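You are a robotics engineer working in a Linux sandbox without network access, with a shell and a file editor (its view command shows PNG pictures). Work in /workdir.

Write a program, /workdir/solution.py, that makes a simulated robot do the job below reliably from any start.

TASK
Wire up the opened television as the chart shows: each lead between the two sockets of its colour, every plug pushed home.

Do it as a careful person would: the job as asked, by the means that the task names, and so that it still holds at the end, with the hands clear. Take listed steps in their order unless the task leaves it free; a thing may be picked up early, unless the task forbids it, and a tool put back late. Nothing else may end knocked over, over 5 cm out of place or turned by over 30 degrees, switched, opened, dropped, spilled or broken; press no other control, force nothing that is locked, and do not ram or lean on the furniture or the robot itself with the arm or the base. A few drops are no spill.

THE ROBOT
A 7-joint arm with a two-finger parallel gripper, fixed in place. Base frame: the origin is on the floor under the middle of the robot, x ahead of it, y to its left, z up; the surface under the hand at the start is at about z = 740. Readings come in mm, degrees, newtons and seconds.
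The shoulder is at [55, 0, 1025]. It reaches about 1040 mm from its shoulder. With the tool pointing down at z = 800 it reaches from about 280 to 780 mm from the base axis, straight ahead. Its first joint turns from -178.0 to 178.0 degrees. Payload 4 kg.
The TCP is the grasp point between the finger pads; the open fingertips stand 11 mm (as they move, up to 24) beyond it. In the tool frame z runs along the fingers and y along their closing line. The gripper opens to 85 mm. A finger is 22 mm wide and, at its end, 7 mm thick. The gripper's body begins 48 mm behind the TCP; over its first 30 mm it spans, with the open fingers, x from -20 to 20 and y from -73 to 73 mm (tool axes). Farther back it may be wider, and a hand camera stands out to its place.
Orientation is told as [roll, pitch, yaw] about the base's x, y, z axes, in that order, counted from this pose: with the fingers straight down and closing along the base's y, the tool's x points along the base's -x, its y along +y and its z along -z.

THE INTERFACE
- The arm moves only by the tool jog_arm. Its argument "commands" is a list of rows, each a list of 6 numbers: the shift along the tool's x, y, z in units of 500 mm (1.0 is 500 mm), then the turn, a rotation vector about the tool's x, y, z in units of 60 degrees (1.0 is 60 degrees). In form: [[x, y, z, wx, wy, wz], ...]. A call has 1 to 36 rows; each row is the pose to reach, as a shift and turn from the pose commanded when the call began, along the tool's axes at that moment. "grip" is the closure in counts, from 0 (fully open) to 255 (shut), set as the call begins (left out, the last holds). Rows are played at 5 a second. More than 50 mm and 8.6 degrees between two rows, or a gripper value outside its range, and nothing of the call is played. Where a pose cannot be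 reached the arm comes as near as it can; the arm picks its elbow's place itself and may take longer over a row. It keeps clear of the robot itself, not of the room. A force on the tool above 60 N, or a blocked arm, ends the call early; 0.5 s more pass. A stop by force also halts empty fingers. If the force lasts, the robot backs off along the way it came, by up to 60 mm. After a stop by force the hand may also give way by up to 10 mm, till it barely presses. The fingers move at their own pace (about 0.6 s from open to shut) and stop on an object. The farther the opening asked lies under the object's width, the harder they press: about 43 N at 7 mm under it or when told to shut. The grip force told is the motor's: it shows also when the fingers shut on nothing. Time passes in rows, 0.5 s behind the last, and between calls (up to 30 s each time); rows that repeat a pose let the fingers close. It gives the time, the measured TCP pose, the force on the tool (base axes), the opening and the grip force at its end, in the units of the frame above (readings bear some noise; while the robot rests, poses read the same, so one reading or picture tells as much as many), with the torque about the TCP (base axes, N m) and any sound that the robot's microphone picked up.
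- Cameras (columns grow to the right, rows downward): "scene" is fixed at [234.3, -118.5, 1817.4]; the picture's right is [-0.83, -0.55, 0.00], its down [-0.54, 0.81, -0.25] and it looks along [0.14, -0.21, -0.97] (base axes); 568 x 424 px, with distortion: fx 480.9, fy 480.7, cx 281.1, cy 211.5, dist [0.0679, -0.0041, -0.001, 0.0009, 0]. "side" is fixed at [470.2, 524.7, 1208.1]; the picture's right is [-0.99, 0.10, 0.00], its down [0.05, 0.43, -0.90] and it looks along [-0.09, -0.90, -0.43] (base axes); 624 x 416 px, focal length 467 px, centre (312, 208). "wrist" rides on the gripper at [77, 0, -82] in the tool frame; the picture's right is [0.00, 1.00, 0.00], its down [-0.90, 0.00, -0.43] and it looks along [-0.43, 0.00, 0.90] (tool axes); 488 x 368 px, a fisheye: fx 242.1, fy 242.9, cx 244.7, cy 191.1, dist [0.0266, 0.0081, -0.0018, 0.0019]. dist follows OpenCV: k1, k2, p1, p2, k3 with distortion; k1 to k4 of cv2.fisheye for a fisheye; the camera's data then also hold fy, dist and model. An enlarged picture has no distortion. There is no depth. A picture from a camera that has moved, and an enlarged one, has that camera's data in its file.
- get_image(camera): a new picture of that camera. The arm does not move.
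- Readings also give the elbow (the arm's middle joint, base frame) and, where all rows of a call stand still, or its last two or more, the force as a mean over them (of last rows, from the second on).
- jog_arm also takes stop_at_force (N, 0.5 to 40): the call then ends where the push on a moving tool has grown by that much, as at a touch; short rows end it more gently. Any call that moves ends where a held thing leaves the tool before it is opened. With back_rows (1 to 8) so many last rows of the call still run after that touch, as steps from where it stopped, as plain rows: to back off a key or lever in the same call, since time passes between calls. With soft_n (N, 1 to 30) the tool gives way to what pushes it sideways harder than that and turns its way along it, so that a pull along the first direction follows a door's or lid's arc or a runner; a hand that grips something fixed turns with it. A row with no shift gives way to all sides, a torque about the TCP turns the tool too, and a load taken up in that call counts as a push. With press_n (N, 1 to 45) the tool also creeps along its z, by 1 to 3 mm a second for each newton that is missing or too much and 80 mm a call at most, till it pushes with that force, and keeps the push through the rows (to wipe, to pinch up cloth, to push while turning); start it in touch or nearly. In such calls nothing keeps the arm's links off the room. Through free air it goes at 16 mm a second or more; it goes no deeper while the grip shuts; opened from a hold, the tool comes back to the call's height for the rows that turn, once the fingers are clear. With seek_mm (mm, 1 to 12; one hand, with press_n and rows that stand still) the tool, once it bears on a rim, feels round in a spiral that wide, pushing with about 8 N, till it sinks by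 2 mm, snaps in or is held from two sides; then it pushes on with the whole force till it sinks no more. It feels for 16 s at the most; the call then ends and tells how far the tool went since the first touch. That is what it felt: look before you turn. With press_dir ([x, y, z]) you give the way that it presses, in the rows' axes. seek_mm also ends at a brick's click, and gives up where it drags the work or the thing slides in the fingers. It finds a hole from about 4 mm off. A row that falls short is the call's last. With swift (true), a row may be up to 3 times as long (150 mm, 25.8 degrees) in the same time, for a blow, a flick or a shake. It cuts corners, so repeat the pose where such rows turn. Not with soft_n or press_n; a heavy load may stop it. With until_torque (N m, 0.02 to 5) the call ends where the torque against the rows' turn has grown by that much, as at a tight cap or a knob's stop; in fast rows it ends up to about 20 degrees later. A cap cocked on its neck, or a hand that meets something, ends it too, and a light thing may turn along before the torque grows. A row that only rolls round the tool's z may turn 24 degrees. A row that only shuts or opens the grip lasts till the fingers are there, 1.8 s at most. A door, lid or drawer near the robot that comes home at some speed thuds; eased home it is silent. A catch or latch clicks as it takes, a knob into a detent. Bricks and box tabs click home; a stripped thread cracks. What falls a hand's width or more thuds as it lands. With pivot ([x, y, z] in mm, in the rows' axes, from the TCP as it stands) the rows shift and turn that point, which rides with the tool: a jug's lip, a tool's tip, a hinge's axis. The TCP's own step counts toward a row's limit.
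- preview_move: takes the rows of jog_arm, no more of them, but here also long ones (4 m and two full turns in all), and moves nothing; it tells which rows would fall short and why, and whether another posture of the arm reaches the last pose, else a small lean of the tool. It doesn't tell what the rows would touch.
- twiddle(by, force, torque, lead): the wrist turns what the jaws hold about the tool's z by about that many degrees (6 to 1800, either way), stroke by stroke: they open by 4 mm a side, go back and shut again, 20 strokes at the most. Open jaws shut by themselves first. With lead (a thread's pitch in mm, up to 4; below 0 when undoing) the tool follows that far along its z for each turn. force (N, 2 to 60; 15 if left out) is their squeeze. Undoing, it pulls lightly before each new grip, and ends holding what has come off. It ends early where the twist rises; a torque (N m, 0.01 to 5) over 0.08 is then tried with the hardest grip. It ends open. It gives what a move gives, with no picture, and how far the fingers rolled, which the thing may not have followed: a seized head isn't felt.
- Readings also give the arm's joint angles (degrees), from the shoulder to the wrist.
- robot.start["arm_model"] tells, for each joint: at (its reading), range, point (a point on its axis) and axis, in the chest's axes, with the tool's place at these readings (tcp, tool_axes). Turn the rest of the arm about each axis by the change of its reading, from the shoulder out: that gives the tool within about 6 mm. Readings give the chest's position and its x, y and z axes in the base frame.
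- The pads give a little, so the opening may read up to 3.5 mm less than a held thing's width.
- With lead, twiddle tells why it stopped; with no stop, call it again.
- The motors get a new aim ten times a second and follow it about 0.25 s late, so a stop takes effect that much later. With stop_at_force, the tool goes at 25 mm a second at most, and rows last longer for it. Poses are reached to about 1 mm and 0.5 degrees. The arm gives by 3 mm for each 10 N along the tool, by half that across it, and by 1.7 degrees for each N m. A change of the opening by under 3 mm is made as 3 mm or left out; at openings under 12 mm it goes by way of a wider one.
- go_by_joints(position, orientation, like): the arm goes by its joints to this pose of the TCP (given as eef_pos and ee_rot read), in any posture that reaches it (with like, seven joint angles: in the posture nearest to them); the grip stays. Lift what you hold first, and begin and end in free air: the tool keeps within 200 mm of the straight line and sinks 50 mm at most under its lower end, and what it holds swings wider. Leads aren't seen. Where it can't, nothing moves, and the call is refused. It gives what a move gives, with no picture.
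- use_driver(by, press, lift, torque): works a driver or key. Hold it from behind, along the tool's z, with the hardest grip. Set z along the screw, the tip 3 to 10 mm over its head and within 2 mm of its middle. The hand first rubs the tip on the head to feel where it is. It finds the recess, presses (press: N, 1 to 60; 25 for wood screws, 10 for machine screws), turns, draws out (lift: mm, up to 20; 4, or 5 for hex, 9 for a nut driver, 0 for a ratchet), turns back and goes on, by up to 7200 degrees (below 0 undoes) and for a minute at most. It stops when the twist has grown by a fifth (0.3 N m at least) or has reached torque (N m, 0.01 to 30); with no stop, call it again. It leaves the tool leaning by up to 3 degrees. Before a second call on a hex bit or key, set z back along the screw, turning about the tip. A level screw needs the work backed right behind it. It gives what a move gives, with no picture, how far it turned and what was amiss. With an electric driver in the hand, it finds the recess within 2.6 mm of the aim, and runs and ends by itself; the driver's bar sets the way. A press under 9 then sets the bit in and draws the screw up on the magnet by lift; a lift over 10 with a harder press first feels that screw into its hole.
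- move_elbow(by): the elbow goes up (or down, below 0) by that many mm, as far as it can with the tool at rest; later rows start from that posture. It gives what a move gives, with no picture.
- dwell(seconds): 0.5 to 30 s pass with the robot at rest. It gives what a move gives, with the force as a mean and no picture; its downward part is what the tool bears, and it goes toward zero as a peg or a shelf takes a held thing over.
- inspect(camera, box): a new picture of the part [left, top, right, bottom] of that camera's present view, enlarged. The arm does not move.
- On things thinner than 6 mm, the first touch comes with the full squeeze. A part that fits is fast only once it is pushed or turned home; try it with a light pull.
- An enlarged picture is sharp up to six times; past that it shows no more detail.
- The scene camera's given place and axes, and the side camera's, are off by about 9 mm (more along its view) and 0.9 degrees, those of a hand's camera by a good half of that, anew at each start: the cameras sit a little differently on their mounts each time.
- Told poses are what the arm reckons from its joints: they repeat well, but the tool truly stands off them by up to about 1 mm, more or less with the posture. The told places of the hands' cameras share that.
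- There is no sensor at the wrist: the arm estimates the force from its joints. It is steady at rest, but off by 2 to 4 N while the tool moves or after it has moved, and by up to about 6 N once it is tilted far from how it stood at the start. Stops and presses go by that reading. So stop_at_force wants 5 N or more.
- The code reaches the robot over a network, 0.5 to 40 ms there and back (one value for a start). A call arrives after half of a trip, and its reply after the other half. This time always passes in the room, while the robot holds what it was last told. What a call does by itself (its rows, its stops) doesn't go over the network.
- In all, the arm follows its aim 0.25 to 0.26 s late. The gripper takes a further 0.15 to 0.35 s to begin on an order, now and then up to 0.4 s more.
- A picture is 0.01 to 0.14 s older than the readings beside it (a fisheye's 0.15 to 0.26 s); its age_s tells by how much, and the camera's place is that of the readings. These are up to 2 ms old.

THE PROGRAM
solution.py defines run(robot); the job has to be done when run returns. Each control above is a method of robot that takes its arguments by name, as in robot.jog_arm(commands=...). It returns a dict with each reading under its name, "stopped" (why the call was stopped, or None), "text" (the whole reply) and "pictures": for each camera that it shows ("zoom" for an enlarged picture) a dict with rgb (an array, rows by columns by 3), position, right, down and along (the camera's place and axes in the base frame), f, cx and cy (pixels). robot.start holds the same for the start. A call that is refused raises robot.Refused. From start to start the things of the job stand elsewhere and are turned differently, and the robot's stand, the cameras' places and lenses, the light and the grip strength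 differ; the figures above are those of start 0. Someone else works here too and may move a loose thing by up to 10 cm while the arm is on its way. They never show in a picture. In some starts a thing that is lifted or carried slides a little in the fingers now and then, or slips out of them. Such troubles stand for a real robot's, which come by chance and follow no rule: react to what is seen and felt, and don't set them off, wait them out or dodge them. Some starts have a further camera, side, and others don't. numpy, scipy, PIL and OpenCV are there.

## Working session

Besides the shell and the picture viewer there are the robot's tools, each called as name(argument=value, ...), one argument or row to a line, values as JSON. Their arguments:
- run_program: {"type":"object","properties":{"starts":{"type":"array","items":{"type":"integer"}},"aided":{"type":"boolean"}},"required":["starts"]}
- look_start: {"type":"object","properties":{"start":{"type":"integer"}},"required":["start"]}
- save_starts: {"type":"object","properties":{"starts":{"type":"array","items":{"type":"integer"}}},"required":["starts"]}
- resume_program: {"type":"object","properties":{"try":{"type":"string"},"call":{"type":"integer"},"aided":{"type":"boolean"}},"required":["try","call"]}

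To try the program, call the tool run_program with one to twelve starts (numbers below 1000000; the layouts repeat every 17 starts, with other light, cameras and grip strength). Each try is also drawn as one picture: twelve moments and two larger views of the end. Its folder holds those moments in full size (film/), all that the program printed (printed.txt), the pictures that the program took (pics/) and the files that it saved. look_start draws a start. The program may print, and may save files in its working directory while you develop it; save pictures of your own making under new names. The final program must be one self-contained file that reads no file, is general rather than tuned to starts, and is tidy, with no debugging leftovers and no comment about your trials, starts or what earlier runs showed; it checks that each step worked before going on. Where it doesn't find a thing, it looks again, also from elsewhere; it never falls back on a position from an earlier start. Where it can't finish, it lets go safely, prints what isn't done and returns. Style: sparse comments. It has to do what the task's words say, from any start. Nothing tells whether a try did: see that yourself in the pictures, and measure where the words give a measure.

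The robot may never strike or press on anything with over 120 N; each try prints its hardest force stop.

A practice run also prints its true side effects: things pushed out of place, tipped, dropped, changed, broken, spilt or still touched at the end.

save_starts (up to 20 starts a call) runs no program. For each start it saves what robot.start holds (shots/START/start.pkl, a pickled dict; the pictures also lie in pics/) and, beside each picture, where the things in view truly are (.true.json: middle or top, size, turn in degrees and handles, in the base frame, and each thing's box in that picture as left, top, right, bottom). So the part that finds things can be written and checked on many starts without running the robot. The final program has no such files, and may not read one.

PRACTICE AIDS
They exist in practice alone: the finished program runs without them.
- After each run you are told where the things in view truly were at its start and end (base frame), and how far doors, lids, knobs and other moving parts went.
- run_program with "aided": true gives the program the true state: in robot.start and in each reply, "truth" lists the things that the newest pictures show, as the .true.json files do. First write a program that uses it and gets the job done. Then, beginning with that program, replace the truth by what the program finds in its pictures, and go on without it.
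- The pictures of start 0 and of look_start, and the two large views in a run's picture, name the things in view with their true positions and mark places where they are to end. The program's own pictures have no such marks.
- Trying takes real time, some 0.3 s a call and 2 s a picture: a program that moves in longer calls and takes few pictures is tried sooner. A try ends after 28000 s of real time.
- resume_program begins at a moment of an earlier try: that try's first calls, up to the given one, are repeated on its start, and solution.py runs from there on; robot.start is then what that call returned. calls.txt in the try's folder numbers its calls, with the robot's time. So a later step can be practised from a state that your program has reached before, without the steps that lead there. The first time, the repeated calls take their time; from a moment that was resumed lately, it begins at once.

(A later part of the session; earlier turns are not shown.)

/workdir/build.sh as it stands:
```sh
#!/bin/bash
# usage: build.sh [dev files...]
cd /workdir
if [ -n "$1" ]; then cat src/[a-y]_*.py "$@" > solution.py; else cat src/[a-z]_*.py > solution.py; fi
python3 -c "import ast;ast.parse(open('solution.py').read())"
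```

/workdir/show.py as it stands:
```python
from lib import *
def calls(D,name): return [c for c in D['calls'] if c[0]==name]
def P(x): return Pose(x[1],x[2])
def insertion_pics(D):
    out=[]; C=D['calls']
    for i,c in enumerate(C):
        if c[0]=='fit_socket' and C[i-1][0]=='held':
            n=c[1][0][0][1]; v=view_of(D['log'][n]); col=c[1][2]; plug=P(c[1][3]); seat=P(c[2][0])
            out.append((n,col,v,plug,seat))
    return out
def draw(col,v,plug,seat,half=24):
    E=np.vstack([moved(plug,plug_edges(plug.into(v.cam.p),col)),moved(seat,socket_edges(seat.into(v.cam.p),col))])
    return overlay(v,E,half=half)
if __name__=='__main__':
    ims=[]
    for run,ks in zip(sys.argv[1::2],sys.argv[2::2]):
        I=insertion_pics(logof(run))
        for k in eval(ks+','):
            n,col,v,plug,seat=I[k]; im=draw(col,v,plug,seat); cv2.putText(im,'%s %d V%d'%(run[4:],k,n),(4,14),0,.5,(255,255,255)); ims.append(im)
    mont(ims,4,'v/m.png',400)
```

```bash
cd /workdir && cat src/c_fit.py; cat dev_log.py dev3.py dev_drop.py summ.py att.py last.py
```

```text
def blocked(eye, X, low, high):
    """Which points a box hides from the eye."""
    with np.errstate(divide='ignore', invalid='ignore'):
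        a, b = (np.asarray(low) - X) / (eye - X), (np.asarray(high) - X) / (eye - X)
    enter, leave = np.minimum(a, b).max(-1), np.maximum(a, b).min(-1)
    return (enter < leave) & (leave > 0) & (enter < 1)


OUTLINE, CREASE, DARK = 0, 1, 2


def box_edges(eye, low, high, bevel, count):
    """Rows of (point, direction along the edge, direction across it, kind) on a bevelled box's visible edges."""
    low, high, rows = np.add(low, bevel), np.subtract(high, bevel), []
    axes = np.eye(3)
    for k in range(3):
        i, j = (k + 1) % 3, (k + 2) % 3
        for si in (-1, 1):
            for sj in (-1, 1):
                X = np.empty((count[k], 3))
                X[:, k] = low[k] + (high[k] - low[k]) * (np.arange(count[k]) + 0.5) / count[k]
                X[:, i], X[:, j] = (high if si > 0 else low)[i], (high if sj > 0 else low)[j]
                sight = unit(eye - X[count[k] // 2])
                facing = si * sight[i], sj * sight[j]
                if max(facing) <= 0 or 0 < min(facing) < 0.08:
                    continue
                brims = np.array([si * axes[i], sj * axes[j]])
                across = unit(sight[i] * axes[j] - sight[j] * axes[i])
                across = across * np.sign(across @ brims.sum(0))
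                crease = min(facing) > 0
                rows.append(np.c_[X + bevel * (brims.mean(0) if crease else brims[(brims @ across).argmax()]),
                                  np.tile(np.r_[axes[k], across, CREASE if crease else OUTLINE], (count[k], 1))])
    return np.vstack(rows)


def relief_edges(eye):
    """The black cone where the cord leaves a plug."""
    sight = unit(eye - [BACK, 0, 0])
    across, rows = unit(np.cross([1.0, 0, 0], sight)), []
    for side in (-1, 1):
        base, end = np.array([BACK, 0, 0]) + side * RELIEF[0] * across, \
            np.array([BACK - RELIEF[2], 0, 0]) + side * RELIEF[1] * across
        rows += [np.r_[base + t * (end - base), unit(end - base), side * across, DARK] for t in (0.3, 0.55, 0.8)]
    if sight[0] < -0.15:
        near = unit(sight * [0, 1, 1])
        for a in np.radians(np.linspace(-50, 50, 7)):
            radial = np.cos(a) * near + np.sin(a) * across
            rows.append(np.r_[[BACK, 0, 0] + RELIEF[0] * radial, np.cross([1.0, 0, 0], radial), radial, DARK])
    return np.array(rows)


def plug_edges(eye, colour, seated=False):
    half = WIDTH[colour] / 2
    body = np.array([[BACK, -half, -HALF_HEIGHT], [SHOULDER, half, HALF_HEIGHT]])
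    nose = np.array([[SHOULDER, NOSE_INSET - half, -NOSE_HALF_HEIGHT], [TIP, half - NOSE_INSET, NOSE_HALF_HEIGHT]])
    cord = np.array([[BACK - 12, -RELIEF[0], -RELIEF[0]], [BACK - 0.1, RELIEF[0], RELIEF[0]]])
    E = box_edges(eye, *body, BEVEL, (14, 12, 8))
    behind = E[:, :3] - 30 * unit(eye - E[:, :3])
    E = E[~blocked(eye, behind, *cord)]
    behind = E[:, :3] - 30 * unit(eye - E[:, :3])
    E[blocked(eye, behind, *nose), 9] = CREASE
    parts = [E[~blocked(eye, E[:, :3], *nose)], relief_edges(eye)]
    if not seated:
        E = box_edges(eye, *nose, NOSE_BEVEL, (5, 9, 4))
        E = E[E[:, 0] > SHOULDER + 0.5]
        parts.append(E[~blocked(eye, E[:, :3] - 30 * unit(eye - E[:, :3]), *(body + [[0.3], [-0.3]]))])
    return np.vstack([parts[0]] + [E[~blocked(eye, E[:, :3], *(body + [[0.3], [-0.3]]))] for E in parts[1:]])


def mouth_edges(colour):
    """The dark opening of a socket, in the frame of its plug."""
    half, rows = WIDTH[colour] / 2 - MOUTH[0], []
    for s in (-1, 1):
        rows += [[SHOULDER, y, s * MOUTH[1], 0, 1, 0, 0, 0, s, DARK] for y in np.linspace(-half, half, 10)[1:-1]]
        rows += [[SHOULDER, s * half, z, 0, 0, 1, 0, s, 0, DARK] for z in np.linspace(-MOUTH[1], MOUTH[1], 9)[1:-1]]
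    return np.array(rows, float)


def moved(pose, E):
    return np.c_[pose.out(E[:, :3]), E[:, 3:6] @ pose.R.T, E[:, 6:9] @ pose.R.T, E[:, 9]]


def edge_normals(view, E):
    uv = view.project(E[:, :3])
    normal = unit(view.project(E[:, :3] + 0.1 * E[:, 3:6]) - uv)[:, ::-1] * [1, -1]
    return normal * np.where(((view.project(E[:, :3] + 0.1 * E[:, 6:9]) - uv) * normal).sum(1) < 0, -1, 1)[:, None]


def edge_strength(view, uv, normal, kind, colour, width=1.0):
    """How much the picture looks like an edge of that kind; `uv` holds a row of places for each edge point."""
    if 'tones' not in view.cache:
        view.cache['tones'] = np.log(cv2.GaussianBlur(view.rgb.astype(np.float32), (0, 0), 0.8) + 14)
    tones, normal, kind = view.cache['tones'], normal[:, None], kind[:, None]
    along = 1.2 * normal[..., ::-1] * [1, -1]
    slope = sum(s * sample(tones, uv + s * width * normal + t * along, cv2.BORDER_REPLICATE)
                for s in (-1, 1) for t in (-1, 1)) / 4
    darkness = ramp(sample(tones, uv - (width + 1) * normal).max(-1), 4.9, 4.2)
    strength = np.where(kind == DARK, np.maximum(slope.max(-1), 0) * 1.7 * darkness, np.linalg.norm(slope, axis=-1))
    if colour:
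        within, beyond = (sample(view.share(colour), uv + s * (width + 1.5) * normal) for s in (-1, 1))
        strength *= np.where(kind == OUTLINE, (0.15 + 0.85 * within) * (1 - 0.4 * beyond),
                             np.where(kind == CREASE, 0.15 + 0.85 * np.minimum(within, beyond), 1))
    return strength


def edge_offsets(view, E, colour, reach):
    """Searches across each edge point; gives the normals, the offsets (px) and the edges' strengths."""
    uv, normal = view.project(E[:, :3]), edge_normals(view, E)
    reach = max(2, int(round(reach * view.scale(E[0, :3]))))
    steps = np.arange(-reach - 1, reach + 2)
    strength = edge_strength(view, uv[:, None] + steps[None, :, None] * normal[:, None], normal, E[:, 9], colour)
    peak = (strength[:, 1:-1] >= strength[:, 2:]) & (strength[:, 1:-1] >= strength[:, :-2])
    k = (peak * np.sqrt(strength[:, 1:-1]) * np.exp(-0.6 * (steps[1:-1] / reach) ** 2)).argmax(1) + 1
    a, b, c = (strength[np.arange(len(k)), k + d] for d in (-1, 0, 1))
    offset = steps[k] + np.clip((a - c) / (2 * (a - 2 * b + c) - 1e-9), -0.5, 0.5)
    return normal, offset, b * peak.any(1) * view.inside(uv, 3)


def scan(views, pose, edges, colour, step, penalty=0.0, **spans):
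    """Tries a model at all shifts and turns within these spans; gives the best pose and its score."""
    axes = [spans.get(name, (0, 0)) for name in ('x', 'y', 'z', 'roll', 'pitch', 'yaw')]
    moves = np.array(list(itertools.product(*[np.arange(a[0], a[1] + 1e-6, (*a, step)[2]) for a in axes])))
    turns, total, count = Rotation.from_rotvec(moves[:, 3:], degrees=True).as_matrix(), np.zeros(len(moves)), 0
    for view in views:
        E = edges(view, pose)
        E = E[view.inside(view.project(pose.out(E[:, :3])), 3)]
        if len(E):
            uv = view.project(pose.out(np.einsum('kij,nj->nki', turns, E[:, :3]) + moves[:, :3]))
            width = max(1.0, 0.6 * step * view.scale(pose.out(E[0, :3])))
            strength = edge_strength(view, uv, edge_normals(view, moved(pose, E)), E[:, 9], colour, width)
            total, count = total + np.tanh(strength / 0.12).sum(0), count + len(E)
    scores = total / max(count, 15) - penalty * np.linalg.norm(moves * [1, 1, 1, 0.25, 0.25, 0.25], axis=1)
    return pose.nudge(moves[scores.argmax()]), scores.max()


def settle(views, pose, edges, colour, reaches, slack):
    """Moves a model until its edges lie on those in the views; gives the pose and the share that do."""
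    prior, hold, agreement = pose, np.diag(1 / np.square(slack)), 0.0
    for reach in reaches:
        J, misses, weights, kinds = [], [], [], []
        for view in views:
            E = edges(view, pose)
            E = E[view.inside(view.project(pose.out(E[:, :3])), 3)]
            if not len(E):
                continue
            normal, offset, strength = edge_offsets(view, moved(pose, E), colour, reach)
            X = pose.out(E[:, :3])
            uv, scale = view.project(X), view.scale(X[0])
            pull = np.stack([((view.project(X + 0.01 * axis) - uv) * normal).sum(1) for axis in pose.R.T], 1)
            pull /= 0.01 * scale
            J.append(np.c_[pull, np.radians(np.cross(E[:, :3], pull))])
            misses.append(offset / scale)
            weights.append(ramp(strength, 0.008, 0.06))
            kinds.append(np.where(E[:, 9] == CREASE, 0.4, 1.0))
        if not J:
            return pose, 0.0
        J, misses, weights, kinds = np.vstack(J), *map(np.concatenate, (misses, weights, kinds))
        drift = prior.inverse() * pose
        drift = np.r_[drift.p @ drift.R, Rotation.from_matrix(drift.R).as_rotvec(degrees=True)]
        step = np.zeros(6)
        for width in (0.8, 0.5, 0.3, 0.3):
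            w = 4 * kinds * weights / (1 + ((misses - J @ step) / max(width * reach, 0.2)) ** 2) ** 2
            step = np.linalg.solve(J.T * w @ J + hold, J.T * w @ misses - hold @ drift)
        pose = pose.nudge(step)
        agreement = (kinds * weights * np.exp(-((misses - J @ step) / 0.45) ** 2)).sum() / max(kinds.sum(), 20)
    return pose, agreement


def fit_mouths(views, tv):
    E = np.vstack([moved(socket_pose(*s), mouth_edges(s[1])) for s in SOCKETS])

    def edges(view, pose):
        sight = unit(pose.into(view.cam.p) - E[:, :3])
        seen = E[sight[:, 1] * np.sign(E[:, 1]) < -0.3]
        return seen[~view.hidden(pose.out(seen[:, :3]))]

    found, _ = scan(views, tv, edges, None, 1.0, x=(-8, 8), y=(-8, 8), z=(-1, 2), yaw=(-1.6, 1.6, 0.4))
    found, agreement = settle(views, found, edges, None, (1.2, 1, 0.8, 0.6), (3, 3, 1, 0.02, 0.02, 1))
    return found.lift((tv.p[2] - found.p[2]) / 2), agreement


def fit_plug(views, pose, colour, reaches=(3, 2.5, 1.8, 1.2, 0.8, 0.6), slack=(8, 8, 8, 25, 25, 25), seated=False):
    def edges(view, at):
        E = plug_edges(at.into(view.cam.p), colour, seated)
        return E[~view.hidden(at.out(E[:, :3]))]

    return settle(views, pose, edges, colour, reaches, slack)


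def socket_edges(eye, colour):
    """A socket's long upper edges and its mouth, in the frame of its plug."""
    half = WIDTH[colour] / 2 - 1
    E = box_edges(eye, (SHOULDER, -half, -MOUTH_Z), (SHOULDER + SOCKET_DEPTH, half, SOCKET_TOP - MOUTH_Z), BEVEL, (1, 8, 1))
    E = E[(E[:, 2] > 0) & (E[:, 4] > 0.5)]
    return np.vstack([E] + [mouth_edges(colour)] * int(unit(eye - [SHOULDER, 0, 0])[0] < -0.3))


def fit_socket(view, seat, colour, plug):
    """Measures a socket behind the plug that stands before it."""
    boxes = [np.array([s.min(0) - 0.5, s.max(0) + 0.5]) for s in plug_solids(colour)[:2]]

    def edges(_, at):
        E = socket_edges(at.into(view.cam.p), colour)
        X = at.out(E[:, :3])
        return E[~np.any([view.hidden(X)] + [blocked(plug.into(view.cam.p), plug.into(X), *box) for box in boxes], 0)]

    found, _ = scan([view], seat, edges, None, 0.25, 0.03, y=(-4, 4), z=(-3, 3))
    found, agreement = settle([view], found, edges, None, (0.6, 0.4, 0.4), (0.02, 1, 1, 0.02, 0.02, 0.02))
    return same_range(view, seat, found), agreement


def fit_held(view, hold, colour, span, seated=False):
    """Measures a plug between the fingers, where it can slide along the pads and sit a little askew."""
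    def edges(_, at):
        E = plug_edges(at.into(view.cam.p), colour, seated)
        return E[np.abs(E[:, 1]) < WIDTH[colour] / 2 - BEVEL - 0.2]

    askew, expected = 0.3 + 4 * max(view.gap - WIDTH[colour] - 0.2, 0), view.hand * hold
    plug, _ = scan([view], expected, edges, colour, 0.3, 0.025, x=(-span, span), pitch=(-1.5 * span, 1.5 * span, 1.5))
    plug, agreement = settle([view], plug, edges, colour, (0.9, 0.7, 0.6), (0.4, 0.5, 0.4, askew, 2, askew))
    return view.hand.inverse() * same_range(view, expected, plug), agreement


def fit_joint(view, seat, colour):
    """How far a plug stands out of its socket, seen from above; None if there is no plug."""
    half = WIDTH[colour] / 2 + SOCKET_WALL

    def socket(_, at):
        E = box_edges(at.into(view.cam.p), (SHOULDER, -half, -MOUTH_Z),
                      (SHOULDER + SOCKET_DEPTH, half, SOCKET_TOP - MOUTH_Z), BEVEL, (10, 14, 1))
        return E[(E[:, 2] > 2) & ((E[:, 0] > SHOULDER + BEVEL) | (np.abs(E[:, 1]) > half - SOCKET_WALL))]

    def plug(_, at):
        E = plug_edges(at.into(view.cam.p), colour, True)
        return E[E[:, 0] < SHOULDER - 2]

    seat, _ = scan([view], seat, socket, colour, 0.3, 0.03, x=(-3, 3), y=(-3, 3))
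    seat, _ = settle([view], seat, socket, colour, (0.8, 0.6), (1, 1, 0.1, 0.1, 0.1, 0.3))
    found, _ = scan([view], seat, plug, colour, 0.3, x=(-9, 1.5), y=(-0.6, 0.6))
    found, agreement = settle([view], found, plug, colour, (0.8, 0.6), (1, 0.5, 0.1, 0.3, 0.3, 1))
    filled = sample(view.share(colour), view.project(grid(found.shift(-4), 7, 4, 1, HALF_HEIGHT))).mean()
    return -seat.into(found.p)[0] if agreement > 0.4 and filled > 0.5 else None


def same_range(view, expected, found):
    """One picture tells little about distance, so that stays as expected."""
    sight = unit(found.p - view.cam.p)
    return Pose(found.p - sight * (sight @ (found.p - expected.p)), found.R)


import pickle, traceback
LOG=[]; TAG=['']; TXT=open('log.txt','w'); ARM=[None]; CLOCK=[0,0]
np.set_printoptions(precision=2,suppress=True,linewidth=200)
def fmt(x):
    if isinstance(x,Pose): return 'P(%s|%s)'%(' '.join('%.2f'%v for v in x.p),' '.join('%.1f'%v for v in x.angles()))
    if isinstance(x,Grasp): return 'G(%.1f %s o%.0f)'%(x.cost,fmt(x.hand),x.opening)
    if isinstance(x,Lead): return 'L(%s cov%.1f cl%.2f %s)'%(x.colour,x.covered,x.clarity,[np.round(p.p[:2]).tolist() for p in x.plugs])
    if isinstance(x,View): return 'V%s'%getattr(x,'n','')
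    if isinstance(x,(float,np.floating)): return '%.2f'%x
    if isinstance(x,np.ndarray): return str(x) if x.size<8 else 'A%s'%(x.shape,)
    if isinstance(x,(list,tuple)): return '['+', '.join(fmt(v) for v in x[:8])+']'
    if isinstance(x,(Job,Arm,set)): return ''
    return str(x)[:80]
def note(*a):
    TXT.write('%5.0f #%d '%tuple(CLOCK)+' '.join(str(x) for x in a)+'\n'); TXT.flush()
_look=Arm.look
def look_logged(self, point, radius):
    v=_look(self,point,radius); v.n=len(LOG); CLOCK[1]+=1
    pic=dict(self.picture); pic['rgb']=cv2.imencode('.jpg',np.ascontiguousarray(pic['rgb']),[cv2.IMWRITE_JPEG_QUALITY,98,cv2.IMWRITE_JPEG_SAMPLING_FACTOR,cv2.IMWRITE_JPEG_SAMPLING_FACTOR_444])[1]
    LOG.append(dict(pic=pic,pose=(self.pose.p,self.pose.R),gap=self.gap,fix=self.fix.copy(),joints=self.joints,point=np.array(point),tag=TAG[0]))
    return v
Arm.look=look_logged
_read=Arm.read
def read_logged(self,reply):
    r=_read(self,reply); CLOCK[0]=reply['clock']; CLOCK[1]+=1
    if reply['stopped']: note('STOPPED',reply['stopped'],fmt(self.pose),'gap',self.gap,'F',self.force)
    if reply.get('sound'): note('SOUND',reply['sound'])
    return r
Arm.read=read_logged
CALLS=[]
def plain(x):
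    if isinstance(x,Pose): return ('P',x.p,x.R)
    if isinstance(x,View): return ('V',getattr(x,'n',-1))
    if isinstance(x,(list,tuple)): return [plain(v) for v in x]
    if isinstance(x,(str,int,float,np.floating,np.ndarray)): return x
def traced(f,name,enter=False,args=True):
    def g(*a,**k):
        if enter: TAG[0]=name; note('>',name,*[fmt(x) for x in a])
        try: r=f(*a,**k)
        except Mishap as e:
            if enter and not getattr(e,'seen',0): e.seen=1; note('MISHAP',name,e)
            raise
        CALLS.append((name,plain(a),plain(r)))
        extra=''
        if name in('press','take'): extra='F%s gap %.1f %s j3 %.0f'%(a[0].arm.force,a[0].arm.gap,fmt(a[0].arm.pose),a[0].arm.joints[2])
        if r is not None or name=='gape': note('  ',name,*([fmt(x) for x in a[2*(name=='press'):]] if args and not enter else []),'->',fmt(r),extra)
        return r
    return g
for n in 'survey measure take set_aside lift lay insert begin finish review turn_over put_down secure locate'.split():
    if hasattr(Job,n): setattr(Job,n,traced(getattr(Job,n),n,True))
for n in 'press gape held'.split():
    if hasattr(Job,n): setattr(Job,n,traced(getattr(Job,n),n))
for n in 'fit_held fit_socket fit_joint find_television'.split(): globals()[n]=traced(globals()[n],n,args=False)
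def dump(**k): pickle.dump(dict(log=LOG,calls=CALLS,**k),open('log.pkl','wb'))

_print=print
def print(*a):
    note('PRINT',*a)
def run(robot):
    job=Job(robot)
    try:
        job.work()
        job.arm.travel(job.arm.drawn_in(job.facing(-20,0,230,180)),950,rest=2,opening=85); job.arm.look(job.tv.p,170)
    finally:
        dump(tv=(job.tv.p,job.tv.R)); _print(len(job.home),'home')
_carry=Job.carry; RNG=[None]; DROPS=[0]
def carry_dropping(self,colour,*goals,**options):
    if RNG[0] is None: RNG[0]=np.random.default_rng(int(self.arm.lens['rgb'].sum())%100000+SEED)
    rng=RNG[0]; arm=self.arm; poses,last=[],arm.pose
    for g in goals: poses+=[arm.leaned(p) for p in arm.path(last,g,options.get('speed',45))]; last=g
    if len(poses)>7 and 'stop_at_force' not in options and DROPS[0]<MAXDROPS and rng.random()<CHANCE:
        k=rng.integers(1,len(poses)-1); DROPS[0]+=1
        arm.play(poses[:k]); note('DROP',colour,TAG[0],k,len(poses),np.round(self.tv.into(arm.pose.p)))
        arm.play(poses[k:k+1]*4,grip=arm.counts(WIDTH[colour]+14)); arm.move(arm.pose.lift(25),rest=2); arm.grip(0)
        raise Mishap('the %s plug was lost or caught on the way'%colour)
    return _carry(self,colour,*goals,**options)
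Job.carry=carry_dropping
SEED,CHANCE,MAXDROPS=0,0.2,5
import sys,glob,re
for pat in sys.argv[1:]:
  for d in sorted(glob.glob(f'runs/{pat}*'),key=lambda d:(d.split('_')[0],int(re.sub(r'\D','',d.split('start')[1])))):
    try: T=open(d+'/log.txt').read().splitlines()
    except: continue
    G=[l.split('->')[1].strip() for l in T if ' gape ' in l]; g=[float(x) for x in G if x!='None']; out=''; ev=[]; ins=False
    for l in T:
        m=re.search(r'> insert +(\w+) .* (-?1)$',l)
        if m: out+=' '+m[1][:2]+('L' if m[2]=='1' else 'R'); ins=True
        if '> secure' in l: ins=False
        m=re.search(r'press +(\d+) [^>]*-> (\S+)',l)
        if m and not ins and int(m[1])>30: out+='+'
        if m and ins:
            n,x=int(m[1]),float(m[2])
            if n==6: t0=x; out+=':'
            elif n>6: out+=('~' if 'P(' in l.split('->')[0] else '')+'%.0f'%(x-t0)+('' if n==26 else '!')
        if re.search('MISHAP|STOPPED|SOUND|> set_aside|> turn_over|DROP|Error',l): ev.append('    '+re.sub(r'stopped in row \d+: |; the commanded.*?(?= P\()','',l)[:125])
    print(d[5:],'t',T[-1].split()[0],'gape %.1f..%.1f none %d'%(min(g+[9]),max(g+[-9]),len(G)-len(g)),out)
    if ev: print('\n'.join(ev[:14]))
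from lib import *
import re
def PP(s):
    a,b=s.split('|'); return Pose([float(x) for x in a.split()],turn(*[float(x) for x in b.split()]))
rows=[]
for pat in sys.argv[1:]:
  for d in sorted(glob.glob(f'runs/{pat}*')):
    T=open(d+'/log.txt').read().splitlines(); ins=False
    for l in T:
        m=re.search(r'> insert +(\w+) .* (-?1)$',l)
        if m: col,side,ins,k=m[1],int(m[2]),True,0
        if '> secure' in l: ins=False
        if not ins: continue
        m=re.search(r' held .*-> P\((.*?)\)',l)
        if m: hold=PP(m[1])
        m=re.search(r'fit_socket -> \[P\((.*?)\)',l)
        if m: seat=PP(m[1])
        m=re.search(r'press +(\d+) [^>]*-> (\S+) F(\[.*?\]) gap (\S+) P\((.*?)\)',l)
        if m:
            n=int(m[1]); pl=seat.inverse()*PP(m[5])*hold; tip=pl.out([TIP,0,0])-[SHOULDER,0,0]
            if n==6: r=dict(run=d[5:],col=col,side=side,k=k,tip=tip,ang=pl.angles(),gap=float(m[4])-WIDTH[col],t0=float(m[2]),hold=hold.p); k+=1; rows.append(r)
            if n==26 and 't26' not in r: r['t26']=float(m[2])-r['t0']
            if n==2: r['end']=tip; r['t']=float(m[2])-r['t0']
ok=[r for r in rows if r.get('t26',0)>5 and 'end' in r]
print(len(ok),'of',len(rows)); 
for key in ('tip','ang','end'): A=np.array([r[key] for r in ok]); print(key,A.mean(0),A.std(0),A.min(0),A.max(0))
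for W in (13,16,20): print(W,'gap',np.percentile([r['gap'] for r in ok if WIDTH[r['col']]==W],[10,50,90,100]),'t',np.percentile([r['t'] for r in ok if WIDTH[r['col']]==W],[0,50,100]))
for r in rows:
    if r.get('t26',0)<=5: print(r['run'],r['col'],r['side'],r['k'],'tip',r['tip'],'ang',r['ang'],'gap %.1f t26 %.1f'%(r['gap'],r.get('t26',0)),'end',r.get('end'),'hz %.1f'%r['hold'][2])
from show import *
ims=[]
for a in sys.argv[2:]:
    run,ns=a.split(':'); D=logof(run)
    for n in eval(ns+','):
        im=view_of(D['log'][n]).rgb[...,::-1].copy(); im=cv2.resize(im,(int(sys.argv[1]),int(sys.argv[1])*im.shape[0]//im.shape[1]),interpolation=cv2.INTER_AREA); cv2.putText(im,'%s V%d'%(run[4:],n%len(D['log'])),(4,14),0,.5,(0,255,255)); ims.append(im)
mont(ims,min(len(ims),max(2,1500//int(sys.argv[1]))),'v/m.png')
```

```bash
cd /workdir && ./build.sh dev_log.py dev3.py && ls runs | tail -5; nproc
```

```text
019_start10
019_start11
019_start3
019_start5
020_start11
2
```

run_program(
  starts=[10,11,9,12,14,16],
)

```text
start 10: the program ran to its end; ended at 611 s after 432 calls; force stops 0; side effects: none; picture: runs/021_start10/film.png
truly, at the start (base frame, mm): red lead middle [651.0, -177.0, 743.0]; red plug middle [564.0, -110.0, 746.0], turned 52.0 degrees; red plug middle [738.0, -246.0, 746.0], turned -128.0 degrees; green lead middle [616.0, -94.0, 743.0]; green plug middle [547.0, -8.0, 746.0], turned 39.0 degrees; green plug middle [685.0, -180.0, 746.0], turned -141.0 degrees; orange lead middle [662.0, -60.0, 743.0]; orange plug middle [597.0, 30.0, 746.0], turned 35.0 degrees; orange plug middle [725.0, -150.0, 746.0], turned -145.0 degrees; purple lead middle [736.0, 6.0, 743.0]; purple plug middle [703.0, 112.0, 746.0], turned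 17.0 degrees; purple plug middle [768.0, -100.0, 746.0], turned -163.0 degrees; yellow lead middle [186.0, -532.0, 743.0]; yellow plug middle [97.0, -465.0, 746.0], turned 53.0 degrees; yellow plug middle [273.0, -599.0, 746.0], turned -127.0 degrees; blue lead middle [260.0, -552.0, 743.0]
truly, at the end (base frame, mm): red lead middle [448.0, -364.0, 778.0]; red plug middle [380.0, -434.0, 784.0], turned 134.0 degrees; red plug middle [479.0, -282.0, 785.0], turned -45.0 degrees; green lead middle [326.0, -257.0, 777.0]; green plug middle [398.0, -202.0, 785.0], turned -44.0 degrees; green plug middle [246.0, -300.0, 784.0], turned 136.0 degrees; orange lead middle [475.0, -389.0, 778.0]; orange plug middle [407.0, -461.0, 785.0], turned 134.0 degrees; orange plug middle [505.0, -309.0, 785.0], turned -45.0 degrees; purple lead middle [355.0, -285.0, 777.0]; purple plug middle [425.0, -229.0, 784.0], turned -44.0 degrees; purple plug middle [273.0, -327.0, 784.0], turned 135.0 degrees; yellow lead middle [406.0, -330.0, 778.0]; yellow plug middle [452.0, -256.0, 785.0], turned -44.0 degrees; yellow plug middle [327.0, -381.0, 785.0], turned 135.0 degrees; blue lead middle [444.0, -373.0, 779.0]
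14 home

start 11: the program ran to its end; ended at 618 s after 436 calls; force stops 0; side effects: none; picture: runs/021_start11/film.png
truly, at the start (base frame, mm): red lead middle [600.0, -375.0, 745.0]; red plug middle [543.0, -281.0, 747.0], turned 31.0 degrees; red plug middle [657.0, -470.0, 746.0], turned -148.0 degrees; green lead middle [522.0, -313.0, 745.0]; green plug middle [452.0, -228.0, 746.0], turned 42.0 degrees; green plug middle [586.0, -402.0, 755.0], turned -147.0 degrees; orange lead middle [579.0, -333.0, 744.0]; orange plug middle [481.0, -282.0, 747.0], turned 63.0 degrees; orange plug middle [677.0, -385.0, 746.0], turned -118.0 degrees; purple lead middle [691.0, -161.0, 743.0]; purple plug middle [590.0, -116.0, 746.0], turned 66.0 degrees; purple plug middle [791.0, -206.0, 746.0], turned -114.0 degrees; yellow lead middle [153.0, -691.0, 743.0]; yellow plug middle [68.0, -619.0, 746.0], turned 50.0 degrees; yellow plug middle [237.0, -762.0, 746.0], turned -130.0 degrees; blue lead middle [142.0, -814.0, 744.0]
truly, at the end (base frame, mm): red lead middle [376.0, -527.0, 778.0]; red plug middle [345.0, -611.0, 785.0], turned 135.0 degrees; red plug middle [443.0, -459.0, 785.0], turned -46.0 degrees; green lead middle [296.0, -442.0, 777.0]; green plug middle [363.0, -379.0, 784.0], turned -44.0 degrees; green plug middle [211.0, -477.0, 785.0], turned 135.0 degrees; orange lead middle [403.0, -554.0, 778.0]; orange plug middle [372.0, -638.0, 785.0], turned 136.0 degrees; orange plug middle [470.0, -486.0, 785.0], turned -46.0 degrees; purple lead middle [323.0, -466.0, 777.0]; purple plug middle [390.0, -406.0, 784.0], turned -44.0 degrees; purple plug middle [238.0, -504.0, 784.0], turned 135.0 degrees; yellow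 lead middle [341.0, -492.0, 778.0]; yellow plug middle [291.0, -558.0, 785.0], turned 135.0 degrees; yellow plug middle [416.0, -432.0, 784.0], turned -44.0 degrees; blue lead middle [408.0, -549.0, 779.0]
14 home

start 9: the program ran to its end; ended at 627 s after 439 calls; force stops 0; side effects: none; picture: runs/021_start9/film.png
truly, at the start (base frame, mm): red lead middle [666.0, -180.0, 743.0]; red plug middle [590.0, -100.0, 746.0], turned 43.0 degrees; red plug middle [742.0, -261.0, 746.0], turned -136.0 degrees; green lead middle [795.0, -129.0, 743.0]; green plug middle [708.0, -61.0, 746.0], turned 49.0 degrees; green plug middle [887.0, -191.0, 746.0], turned -122.0 degrees; orange lead middle [748.0, -145.0, 743.0]; orange plug middle [675.0, -62.0, 746.0], turned 34.0 degrees; orange plug middle [836.0, -210.0, 746.0], turned -120.0 degrees; purple lead middle [887.0, -83.0, 743.0]; purple plug middle [786.0, -40.0, 746.0], turned 67.0 degrees; purple plug middle [989.0, -127.0, 746.0], turned -113.0 degrees; yellow lead middle [367.0, -641.0, 743.0]; yellow plug middle [285.0, -566.0, 746.0], turned 47.0 degrees; yellow plug middle [448.0, -716.0, 746.0], turned -133.0 degrees; blue lead middle [214.0, -571.0, 743.0]
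truly, at the end (base frame, mm): red lead middle [553.0, -401.0, 779.0]; red plug middle [585.0, -318.0, 785.0], turned -45.0 degrees; red plug middle [487.0, -470.0, 785.0], turned 134.0 degrees; green lead middle [435.0, -295.0, 777.0]; green plug middle [504.0, -237.0, 785.0], turned -44.0 degrees; green plug middle [352.0, -335.0, 785.0], turned 135.0 degrees; orange lead middle [544.0, -413.0, 777.0]; orange plug middle [513.0, -496.0, 785.0], turned 136.0 degrees; orange plug middle [612.0, -345.0, 784.0], turned -45.0 degrees; purple lead middle [465.0, -326.0, 777.0]; purple plug middle [531.0, -264.0, 785.0], turned -44.0 degrees; purple plug middle [379.0, -362.0, 785.0], turned 135.0 degrees; yellow lead middle [484.0, -351.0, 778.0]; yellow plug middle [558.0, -291.0, 784.0], turned -45.0 degrees; yellow plug middle [433.0, -416.0, 785.0], turned 136.0 degrees; blue lead middle [550.0, -408.0, 780.0]
14 home

start 12: the program ran to its end; ended at 567 s after 401 calls; force stops 0; side effects: none; picture: runs/021_start12/film.png
truly, at the start (base frame, mm): red lead middle [513.0, -120.0, 743.0]; red plug middle [446.0, -32.0, 746.0], turned 37.0 degrees; red plug middle [579.0, -209.0, 746.0], turned -143.0 degrees; green lead middle [660.0, -147.0, 743.0]; green plug middle [563.0, -95.0, 746.0], turned 62.0 degrees; green plug middle [758.0, -199.0, 746.0], turned -118.0 degrees; orange lead middle [599.0, -79.0, 743.0]; orange plug middle [504.0, -21.0, 746.0], turned 59.0 degrees; orange plug middle [693.0, -137.0, 746.0], turned -121.0 degrees; purple lead middle [625.0, -1.0, 743.0]; purple plug middle [521.0, 36.0, 746.0], turned 70.0 degrees; purple plug middle [729.0, -40.0, 746.0], turned -110.0 degrees; yellow lead middle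 [112.0, -528.0, 743.0]; yellow plug middle [26.0, -458.0, 746.0], turned 47.0 degrees; yellow plug middle [203.0, -590.0, 746.0], turned -121.0 degrees; blue lead middle [190.0, -629.0, 743.0]
truly, at the end (base frame, mm): red lead middle [412.0, -401.0, 778.0]; red plug middle [443.0, -318.0, 785.0], turned -45.0 degrees; red plug middle [345.0, -470.0, 784.0], turned 135.0 degrees; green lead middle [289.0, -290.0, 777.0]; green plug middle [363.0, -237.0, 784.0], turned -45.0 degrees; green plug middle [211.0, -335.0, 784.0], turned 136.0 degrees; orange lead middle [439.0, -427.0, 778.0]; orange plug middle [470.0, -345.0, 784.0], turned -45.0 degrees; orange plug middle [372.0, -497.0, 785.0], turned 134.0 degrees; purple lead middle [324.0, -326.0, 777.0]; purple plug middle [390.0, -264.0, 785.0], turned -44.0 degrees; purple plug middle [238.0, -362.0, 784.0], turned 135.0 degrees; yellow lead middle [349.0, -354.0, 778.0]; yellow plug middle [416.0, -291.0, 785.0], turned -44.0 degrees; yellow plug middle [291.0, -416.0, 784.0], turned 135.0 degrees; blue lead middle [408.0, -408.0, 779.0]
14 home

start 14: the program ran to its end; ended at 620 s after 430 calls; force stops 0; side effects: none; picture: runs/021_start14/film.png
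truly, at the start (base frame, mm): red lead middle [448.0, 283.0, 746.0]; red plug middle [340.0, 304.0, 747.0], turned 77.0 degrees; red plug middle [558.0, 269.0, 747.0], turned -94.0 degrees; green lead middle [391.0, 299.0, 743.0]; green plug middle [290.0, 256.0, 746.0], turned 112.0 degrees; green plug middle [493.0, 343.0, 746.0], turned -66.0 degrees; orange lead middle [485.0, 302.0, 743.0]; orange plug middle [382.0, 261.0, 746.0], turned 107.0 degrees; orange plug middle [582.0, 355.0, 746.0], turned -58.0 degrees; purple lead middle [561.0, 471.0, 743.0]; purple plug middle [451.0, 456.0, 746.0], turned 98.0 degrees; purple plug middle [670.0, 485.0, 746.0], turned -82.0 degrees; yellow lead middle [492.0, -293.0, 743.0]; yellow plug middle [393.0, -243.0, 746.0], turned 63.0 degrees; yellow plug middle [590.0, -344.0, 746.0], turned -117.0 degrees; blue lead middle [393.0, -368.0, 743.0]
truly, at the end (base frame, mm): red lead middle [525.0, 7.0, 778.0]; red plug middle [488.0, 88.0, 785.0], turned 0.0 degrees; red plug middle [526.0, -88.0, 785.0], turned 179.0 degrees; green lead middle [358.0, -1.0, 777.0]; green plug middle [374.0, 88.0, 784.0], turned 1.0 degrees; green plug middle [336.0, -88.0, 785.0], turned -179.0 degrees; orange lead middle [561.0, 10.0, 778.0]; orange plug middle [564.0, -88.0, 785.0], turned 179.0 degrees; orange plug middle [526.0, 88.0, 784.0], turned 0.0 degrees; purple lead middle [402.0, -1.0, 777.0]; purple plug middle [412.0, 88.0, 784.0], turned 0.0 degrees; purple plug middle [374.0, -88.0, 785.0], turned -179.0 degrees; yellow lead middle [470.0, 3.0, 778.0]; yellow plug middle [450.0, 88.0, 785.0], turned 1.0 degrees; yellow plug middle [450.0, -88.0, 785.0], turned 180.0 degrees; blue lead middle [527.0, 0.0,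 779.0]
14 home

start 16: the program ran to its end; ended at 600 s after 427 calls; force stops 0; side effects: none; picture: runs/021_start16/film.png
truly, at the start (base frame, mm): red lead middle [594.0, -232.0, 743.0]; red plug middle [506.0, -165.0, 746.0], turned 52.0 degrees; red plug middle [681.0, -300.0, 746.0], turned -128.0 degrees; green lead middle [684.0, -189.0, 743.0]; green plug middle [582.0, -147.0, 746.0], turned 67.0 degrees; green plug middle [785.0, -232.0, 746.0], turned -113.0 degrees; orange lead middle [621.0, -75.0, 743.0]; orange plug middle [526.0, -19.0, 746.0], turned 59.0 degrees; orange plug middle [716.0, -132.0, 746.0], turned -121.0 degrees; purple lead middle [750.0, -64.0, 743.0]; purple plug middle [661.0, 1.0, 746.0], turned 53.0 degrees; purple plug middle [838.0, -130.0, 746.0], turned -127.0 degrees; yellow lead middle [172.0, -527.0, 743.0]; yellow plug middle [90.0, -453.0, 746.0], turned 48.0 degrees; yellow plug middle [253.0, -602.0, 746.0], turned -132.0 degrees; blue lead middle [157.0, -630.0, 743.0]
truly, at the end (base frame, mm): red lead middle [447.0, -437.0, 779.0]; red plug middle [478.0, -353.0, 785.0], turned -45.0 degrees; red plug middle [380.0, -505.0, 784.0], turned 135.0 degrees; green lead middle [326.0, -327.0, 778.0]; green plug middle [398.0, -273.0, 784.0], turned -43.0 degrees; green plug middle [246.0, -371.0, 785.0], turned 136.0 degrees; orange lead middle [438.0, -449.0, 777.0]; orange plug middle [407.0, -532.0, 784.0], turned 135.0 degrees; orange plug middle [505.0, -380.0, 785.0], turned -46.0 degrees; purple lead middle [359.0, -361.0, 777.0]; purple plug middle [425.0, -300.0, 784.0], turned -45.0 degrees; purple plug middle [273.0, -398.0, 785.0], turned 135.0 degrees; yellow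 lead middle [383.0, -389.0, 778.0]; yellow plug middle [452.0, -326.0, 785.0], turned -44.0 degrees; yellow plug middle [327.0, -451.0, 785.0], turned 135.0 degrees; blue lead middle [444.0, -444.0, 779.0]
14 home
```

```bash
cd /workdir && python3 summ.py 021; python3 att.py 021; python3 last.py 500 021_start10:-1 021_start11:-1 021_start9:-1 021_start12:-1 021_start14:-1 021_start16:-1
```

```text
021_start9 t 623 gape -0.5..0.6 none 0  puL:6 puR:7 grL:6 grR:5 orR:7 orL:7 reR:7 reL:6 yeL:2~7 yeR:6 blL:6 blR:6 whL:6 whR:5
      259 #179 STOPPED the force on the tool changed by as much as was asked P(598.50 -102.60 776.00|132.8 0.1 9.2) gap 31.9 F [-
      259 #179 MISHAP take the fingers met something beside the red plug
      275 #191 STOPPED the force on the tool changed by as much as was asked P(597.60 -103.00 777.70|132.8 0.2 6.5) gap 31.5 F [-
      275 #191 MISHAP take the fingers met something beside the red plug
      297 #205 > set_aside  red P(741.90 -260.56 746.47|-46.3 0.4 -2.7) P(6.77 0.00 -26.58|0.0 8.8 3.5) []
021_start10 t 606 gape -0.8..0.3 none 0  orR:7 orL:6 puL:7 puR:6 grL:6 grR:7 reR:2~7 reL:6 yeL:6 yeR:7 whL:4~4:0~0~0!:6 whR:7 blL:0~8 blR:6
      504 #349 > set_aside  blue P(187.67 -465.41 746.46|129.9 -0.5 1.9) P(6.64 -0.00 -25.43|0.0 -0.0 0.0) []
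021_start11 t 614 gape -0.6..1.1 none 0  puL:7 puR:2~7 reR:4~6 reL:6 grL:6 grR:6 orR:6 orL:6 yeL:2~7 yeR:6 blL:7 blR:6 whL:6+ whR:6
      196 #132 STOPPED the force on the tool changed by as much as was asked P(489.00 -287.60 782.80|152.4 2.8 -0.1) gap 23.1 F [
      196 #132 MISHAP take the fingers met something beside the orange plug
      213 #145 > set_aside  orange P(481.41 -283.03 746.62|152.3 2.5 -0.8) P(9.73 0.00 -25.88|0.0 -0.0 -1.5) A(220, 4)
      216 #146 STOPPED the held thing left the tool P(522.10 -253.00 787.10|152.4 0.1 1.6) gap 0.0 F [-0.5  0.  -1.4]
      216 #146 MISHAP set_aside the orange plug was lost or caught on the way
021_start12 t 563 gape -0.4..0.5 none 0  puL:6 puR:7 grL:6 grR:7 reR:3~7 reL:6 orR:7 orL:4~6 blL:4~7 blR:6 yeL:7 yeR:4~7 whL:6 whR:6
021_start14 t 616 gape -0.6..0.4 none 0  puL:7 puR:6 reR:6 reL:7 orR:7 orL:6 grL:7 grR:6 whL:6 whR:6 blL:7 blR:6 yeL:6 yeR:7
      494 #333 > set_aside  yellow P(590.41 -344.48 745.61|-27.3 -0.9 1.4) P(7.96 -0.00 -25.09|0.0 -0.1 -4.5) []
      518 #348 > set_aside  yellow P(381.76 -242.25 745.12|143.6 -0.1 -1.9) P(7.32 0.00 -26.59|0.0 -0.2 0.0) []
021_start16 t 595 gape -0.7..0.2 none 0  grL:6 grR:6 orR:1~7 orL:6 puL:7 puR:6 reR:1~7 reL:6 blL:7 blR:6 yeL:7 yeR:6 whL:6 whR:6
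       52 #34 STOPPED the held thing left the tool P(732.10 -51.20 928.20|143.4 0.1 0.3) gap 0.0 F [-0.6  1.8 -0.9]
       52 #34 MISHAP lift the purple plug was lost or caught on the way
      280 #195 MISHAP take the fingers did not close on the red plug
72 of 86
tip [0.93 0.06 0.27] [0.68 0.43 0.41] [-1.14 -1.   -0.72] [2.18 1.14 1.36]
ang [-0.01  0.31  0.04] [0.27 0.21 0.18] [-0.5 -0.2 -0.5] [0.5 0.7 0.4]
end [6.96 0.07 0.22] [0.5  0.28 0.42] [ 5.93 -0.62 -0.61] [8.37 0.6  1.33]
13 gap [-0.2   0.05  0.3   0.3 ] t [5.09 5.79 6.86]
16 gap [-0.2  0.1  0.1  0.4] t [5.31 6.15 7.01]
20 gap [-0.1  0.1  0.1  0.1] t [5.37 6.04 6.7 ]
021_start10 red -1 0 tip [ 0.75  0.39 -0.54] ang [ 0.1  0.4 -0.1] gap -0.1 t26 2.2 end [ 7.97  0.72 -0.81] hz -22.9
021_start10 white 1 0 tip [ 2.73 -0.24  0.71] ang [-0.5  0.3 -0.2] gap -0.2 t26 3.9 end [ 6.63 -0.22  0.15] hz -20.7
021_start10 white 1 1 tip [-2.59 -0.4   0.42] ang [-0.2  0.4  0.1] gap 0.2 t26 0.5 end [-2.47 -0.31 -0.27] hz -18.1
021_start10 blue 1 0 tip [ 0.9  -0.7   0.94] ang [-0.2  0.5 -0. ] gap -0.1 t26 0.4 end [ 8.54 -0.26 -0.83] hz -20.0
021_start11 purple -1 0 tip [1.05 0.5  0.17] ang [ 0.2  0.3 -0.1] gap -0.2 t26 1.7 end [ 7.46  0.4  -0.44] hz -18.8
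021_start11 red -1 0 tip [1.6  0.48 0.38] ang [ 0.45  0.4  -0.29] gap 0.1 t26 4.2 end [ 7.43  0.08 -0.4 ] hz -23.1
021_start11 yellow 1 0 tip [ 0.24 -0.18  0.01] ang [-0.08  0.7   0.1 ] gap -0.2 t26 2.0 end [7.66 0.22 0.17] hz -23.3
021_start12 red -1 0 tip [-0.19 -0.05  0.59] ang [-0.3 -0.  -0.2] gap -0.1 t26 3.1 end [6.58 0.38 0.08] hz -19.3
021_start12 orange 1 0 tip [ 1.19 -0.43  0.51] ang [-0.5  0.2  0.2] gap 0.1 t26 4.0 end [ 7.43 -0.51  0.15] hz -18.6
021_start12 blue 1 0 tip [0.94 0.16 0.51] ang [-0.3  0.3  0.2] gap -0.1 t26 3.7 end [ 7.57  0.02 -0.01] hz -19.2
021_start12 yellow -1 0 tip [-0.44  0.55  0.56] ang [-0.1  0.2  0.4] gap 0.1 t26 3.8 end [6.43 0.3  0.11] hz -18.7
021_start16 orange -1 0 tip [ 0.93 -0.4  -0.91] ang [ 0.2  0.3 -0. ] gap -0.1 t26 1.4 end [ 7.5  -0.71 -1.11] hz -20.0
021_start16 red -1 0 tip [ 1.26  0.95 -0.34] ang [0.3 0.6 0. ] gap 0.1 t26 1.4 end [ 7.62  0.24 -0.44] hz -20.2
021_start9 yellow 1 0 tip [ 0.69 -0.25 -0.11] ang [-0.2  0.3 -0.1] gap 0.3 t26 1.8 end [ 7.44  0.28 -0.55] hz -19.9
```

View /workdir/v/m.png

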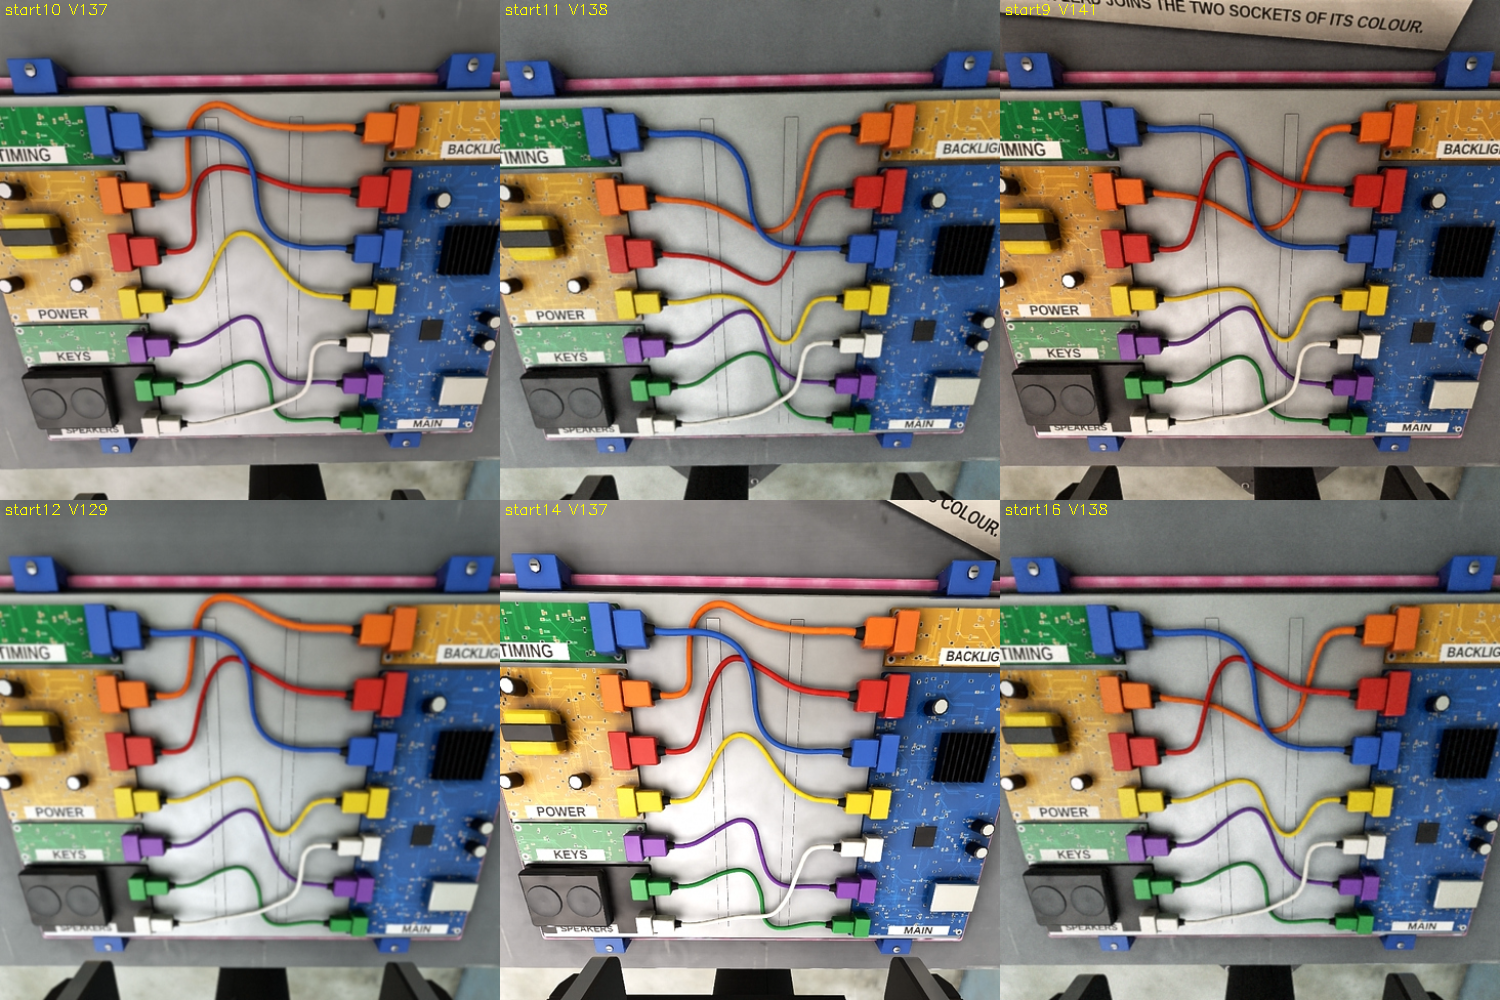

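```bash
cd /workdir && cp -r src src_ok021 && ./build.sh dev_log.py dev_drop.py dev3.py
```

```text
(no output)
```

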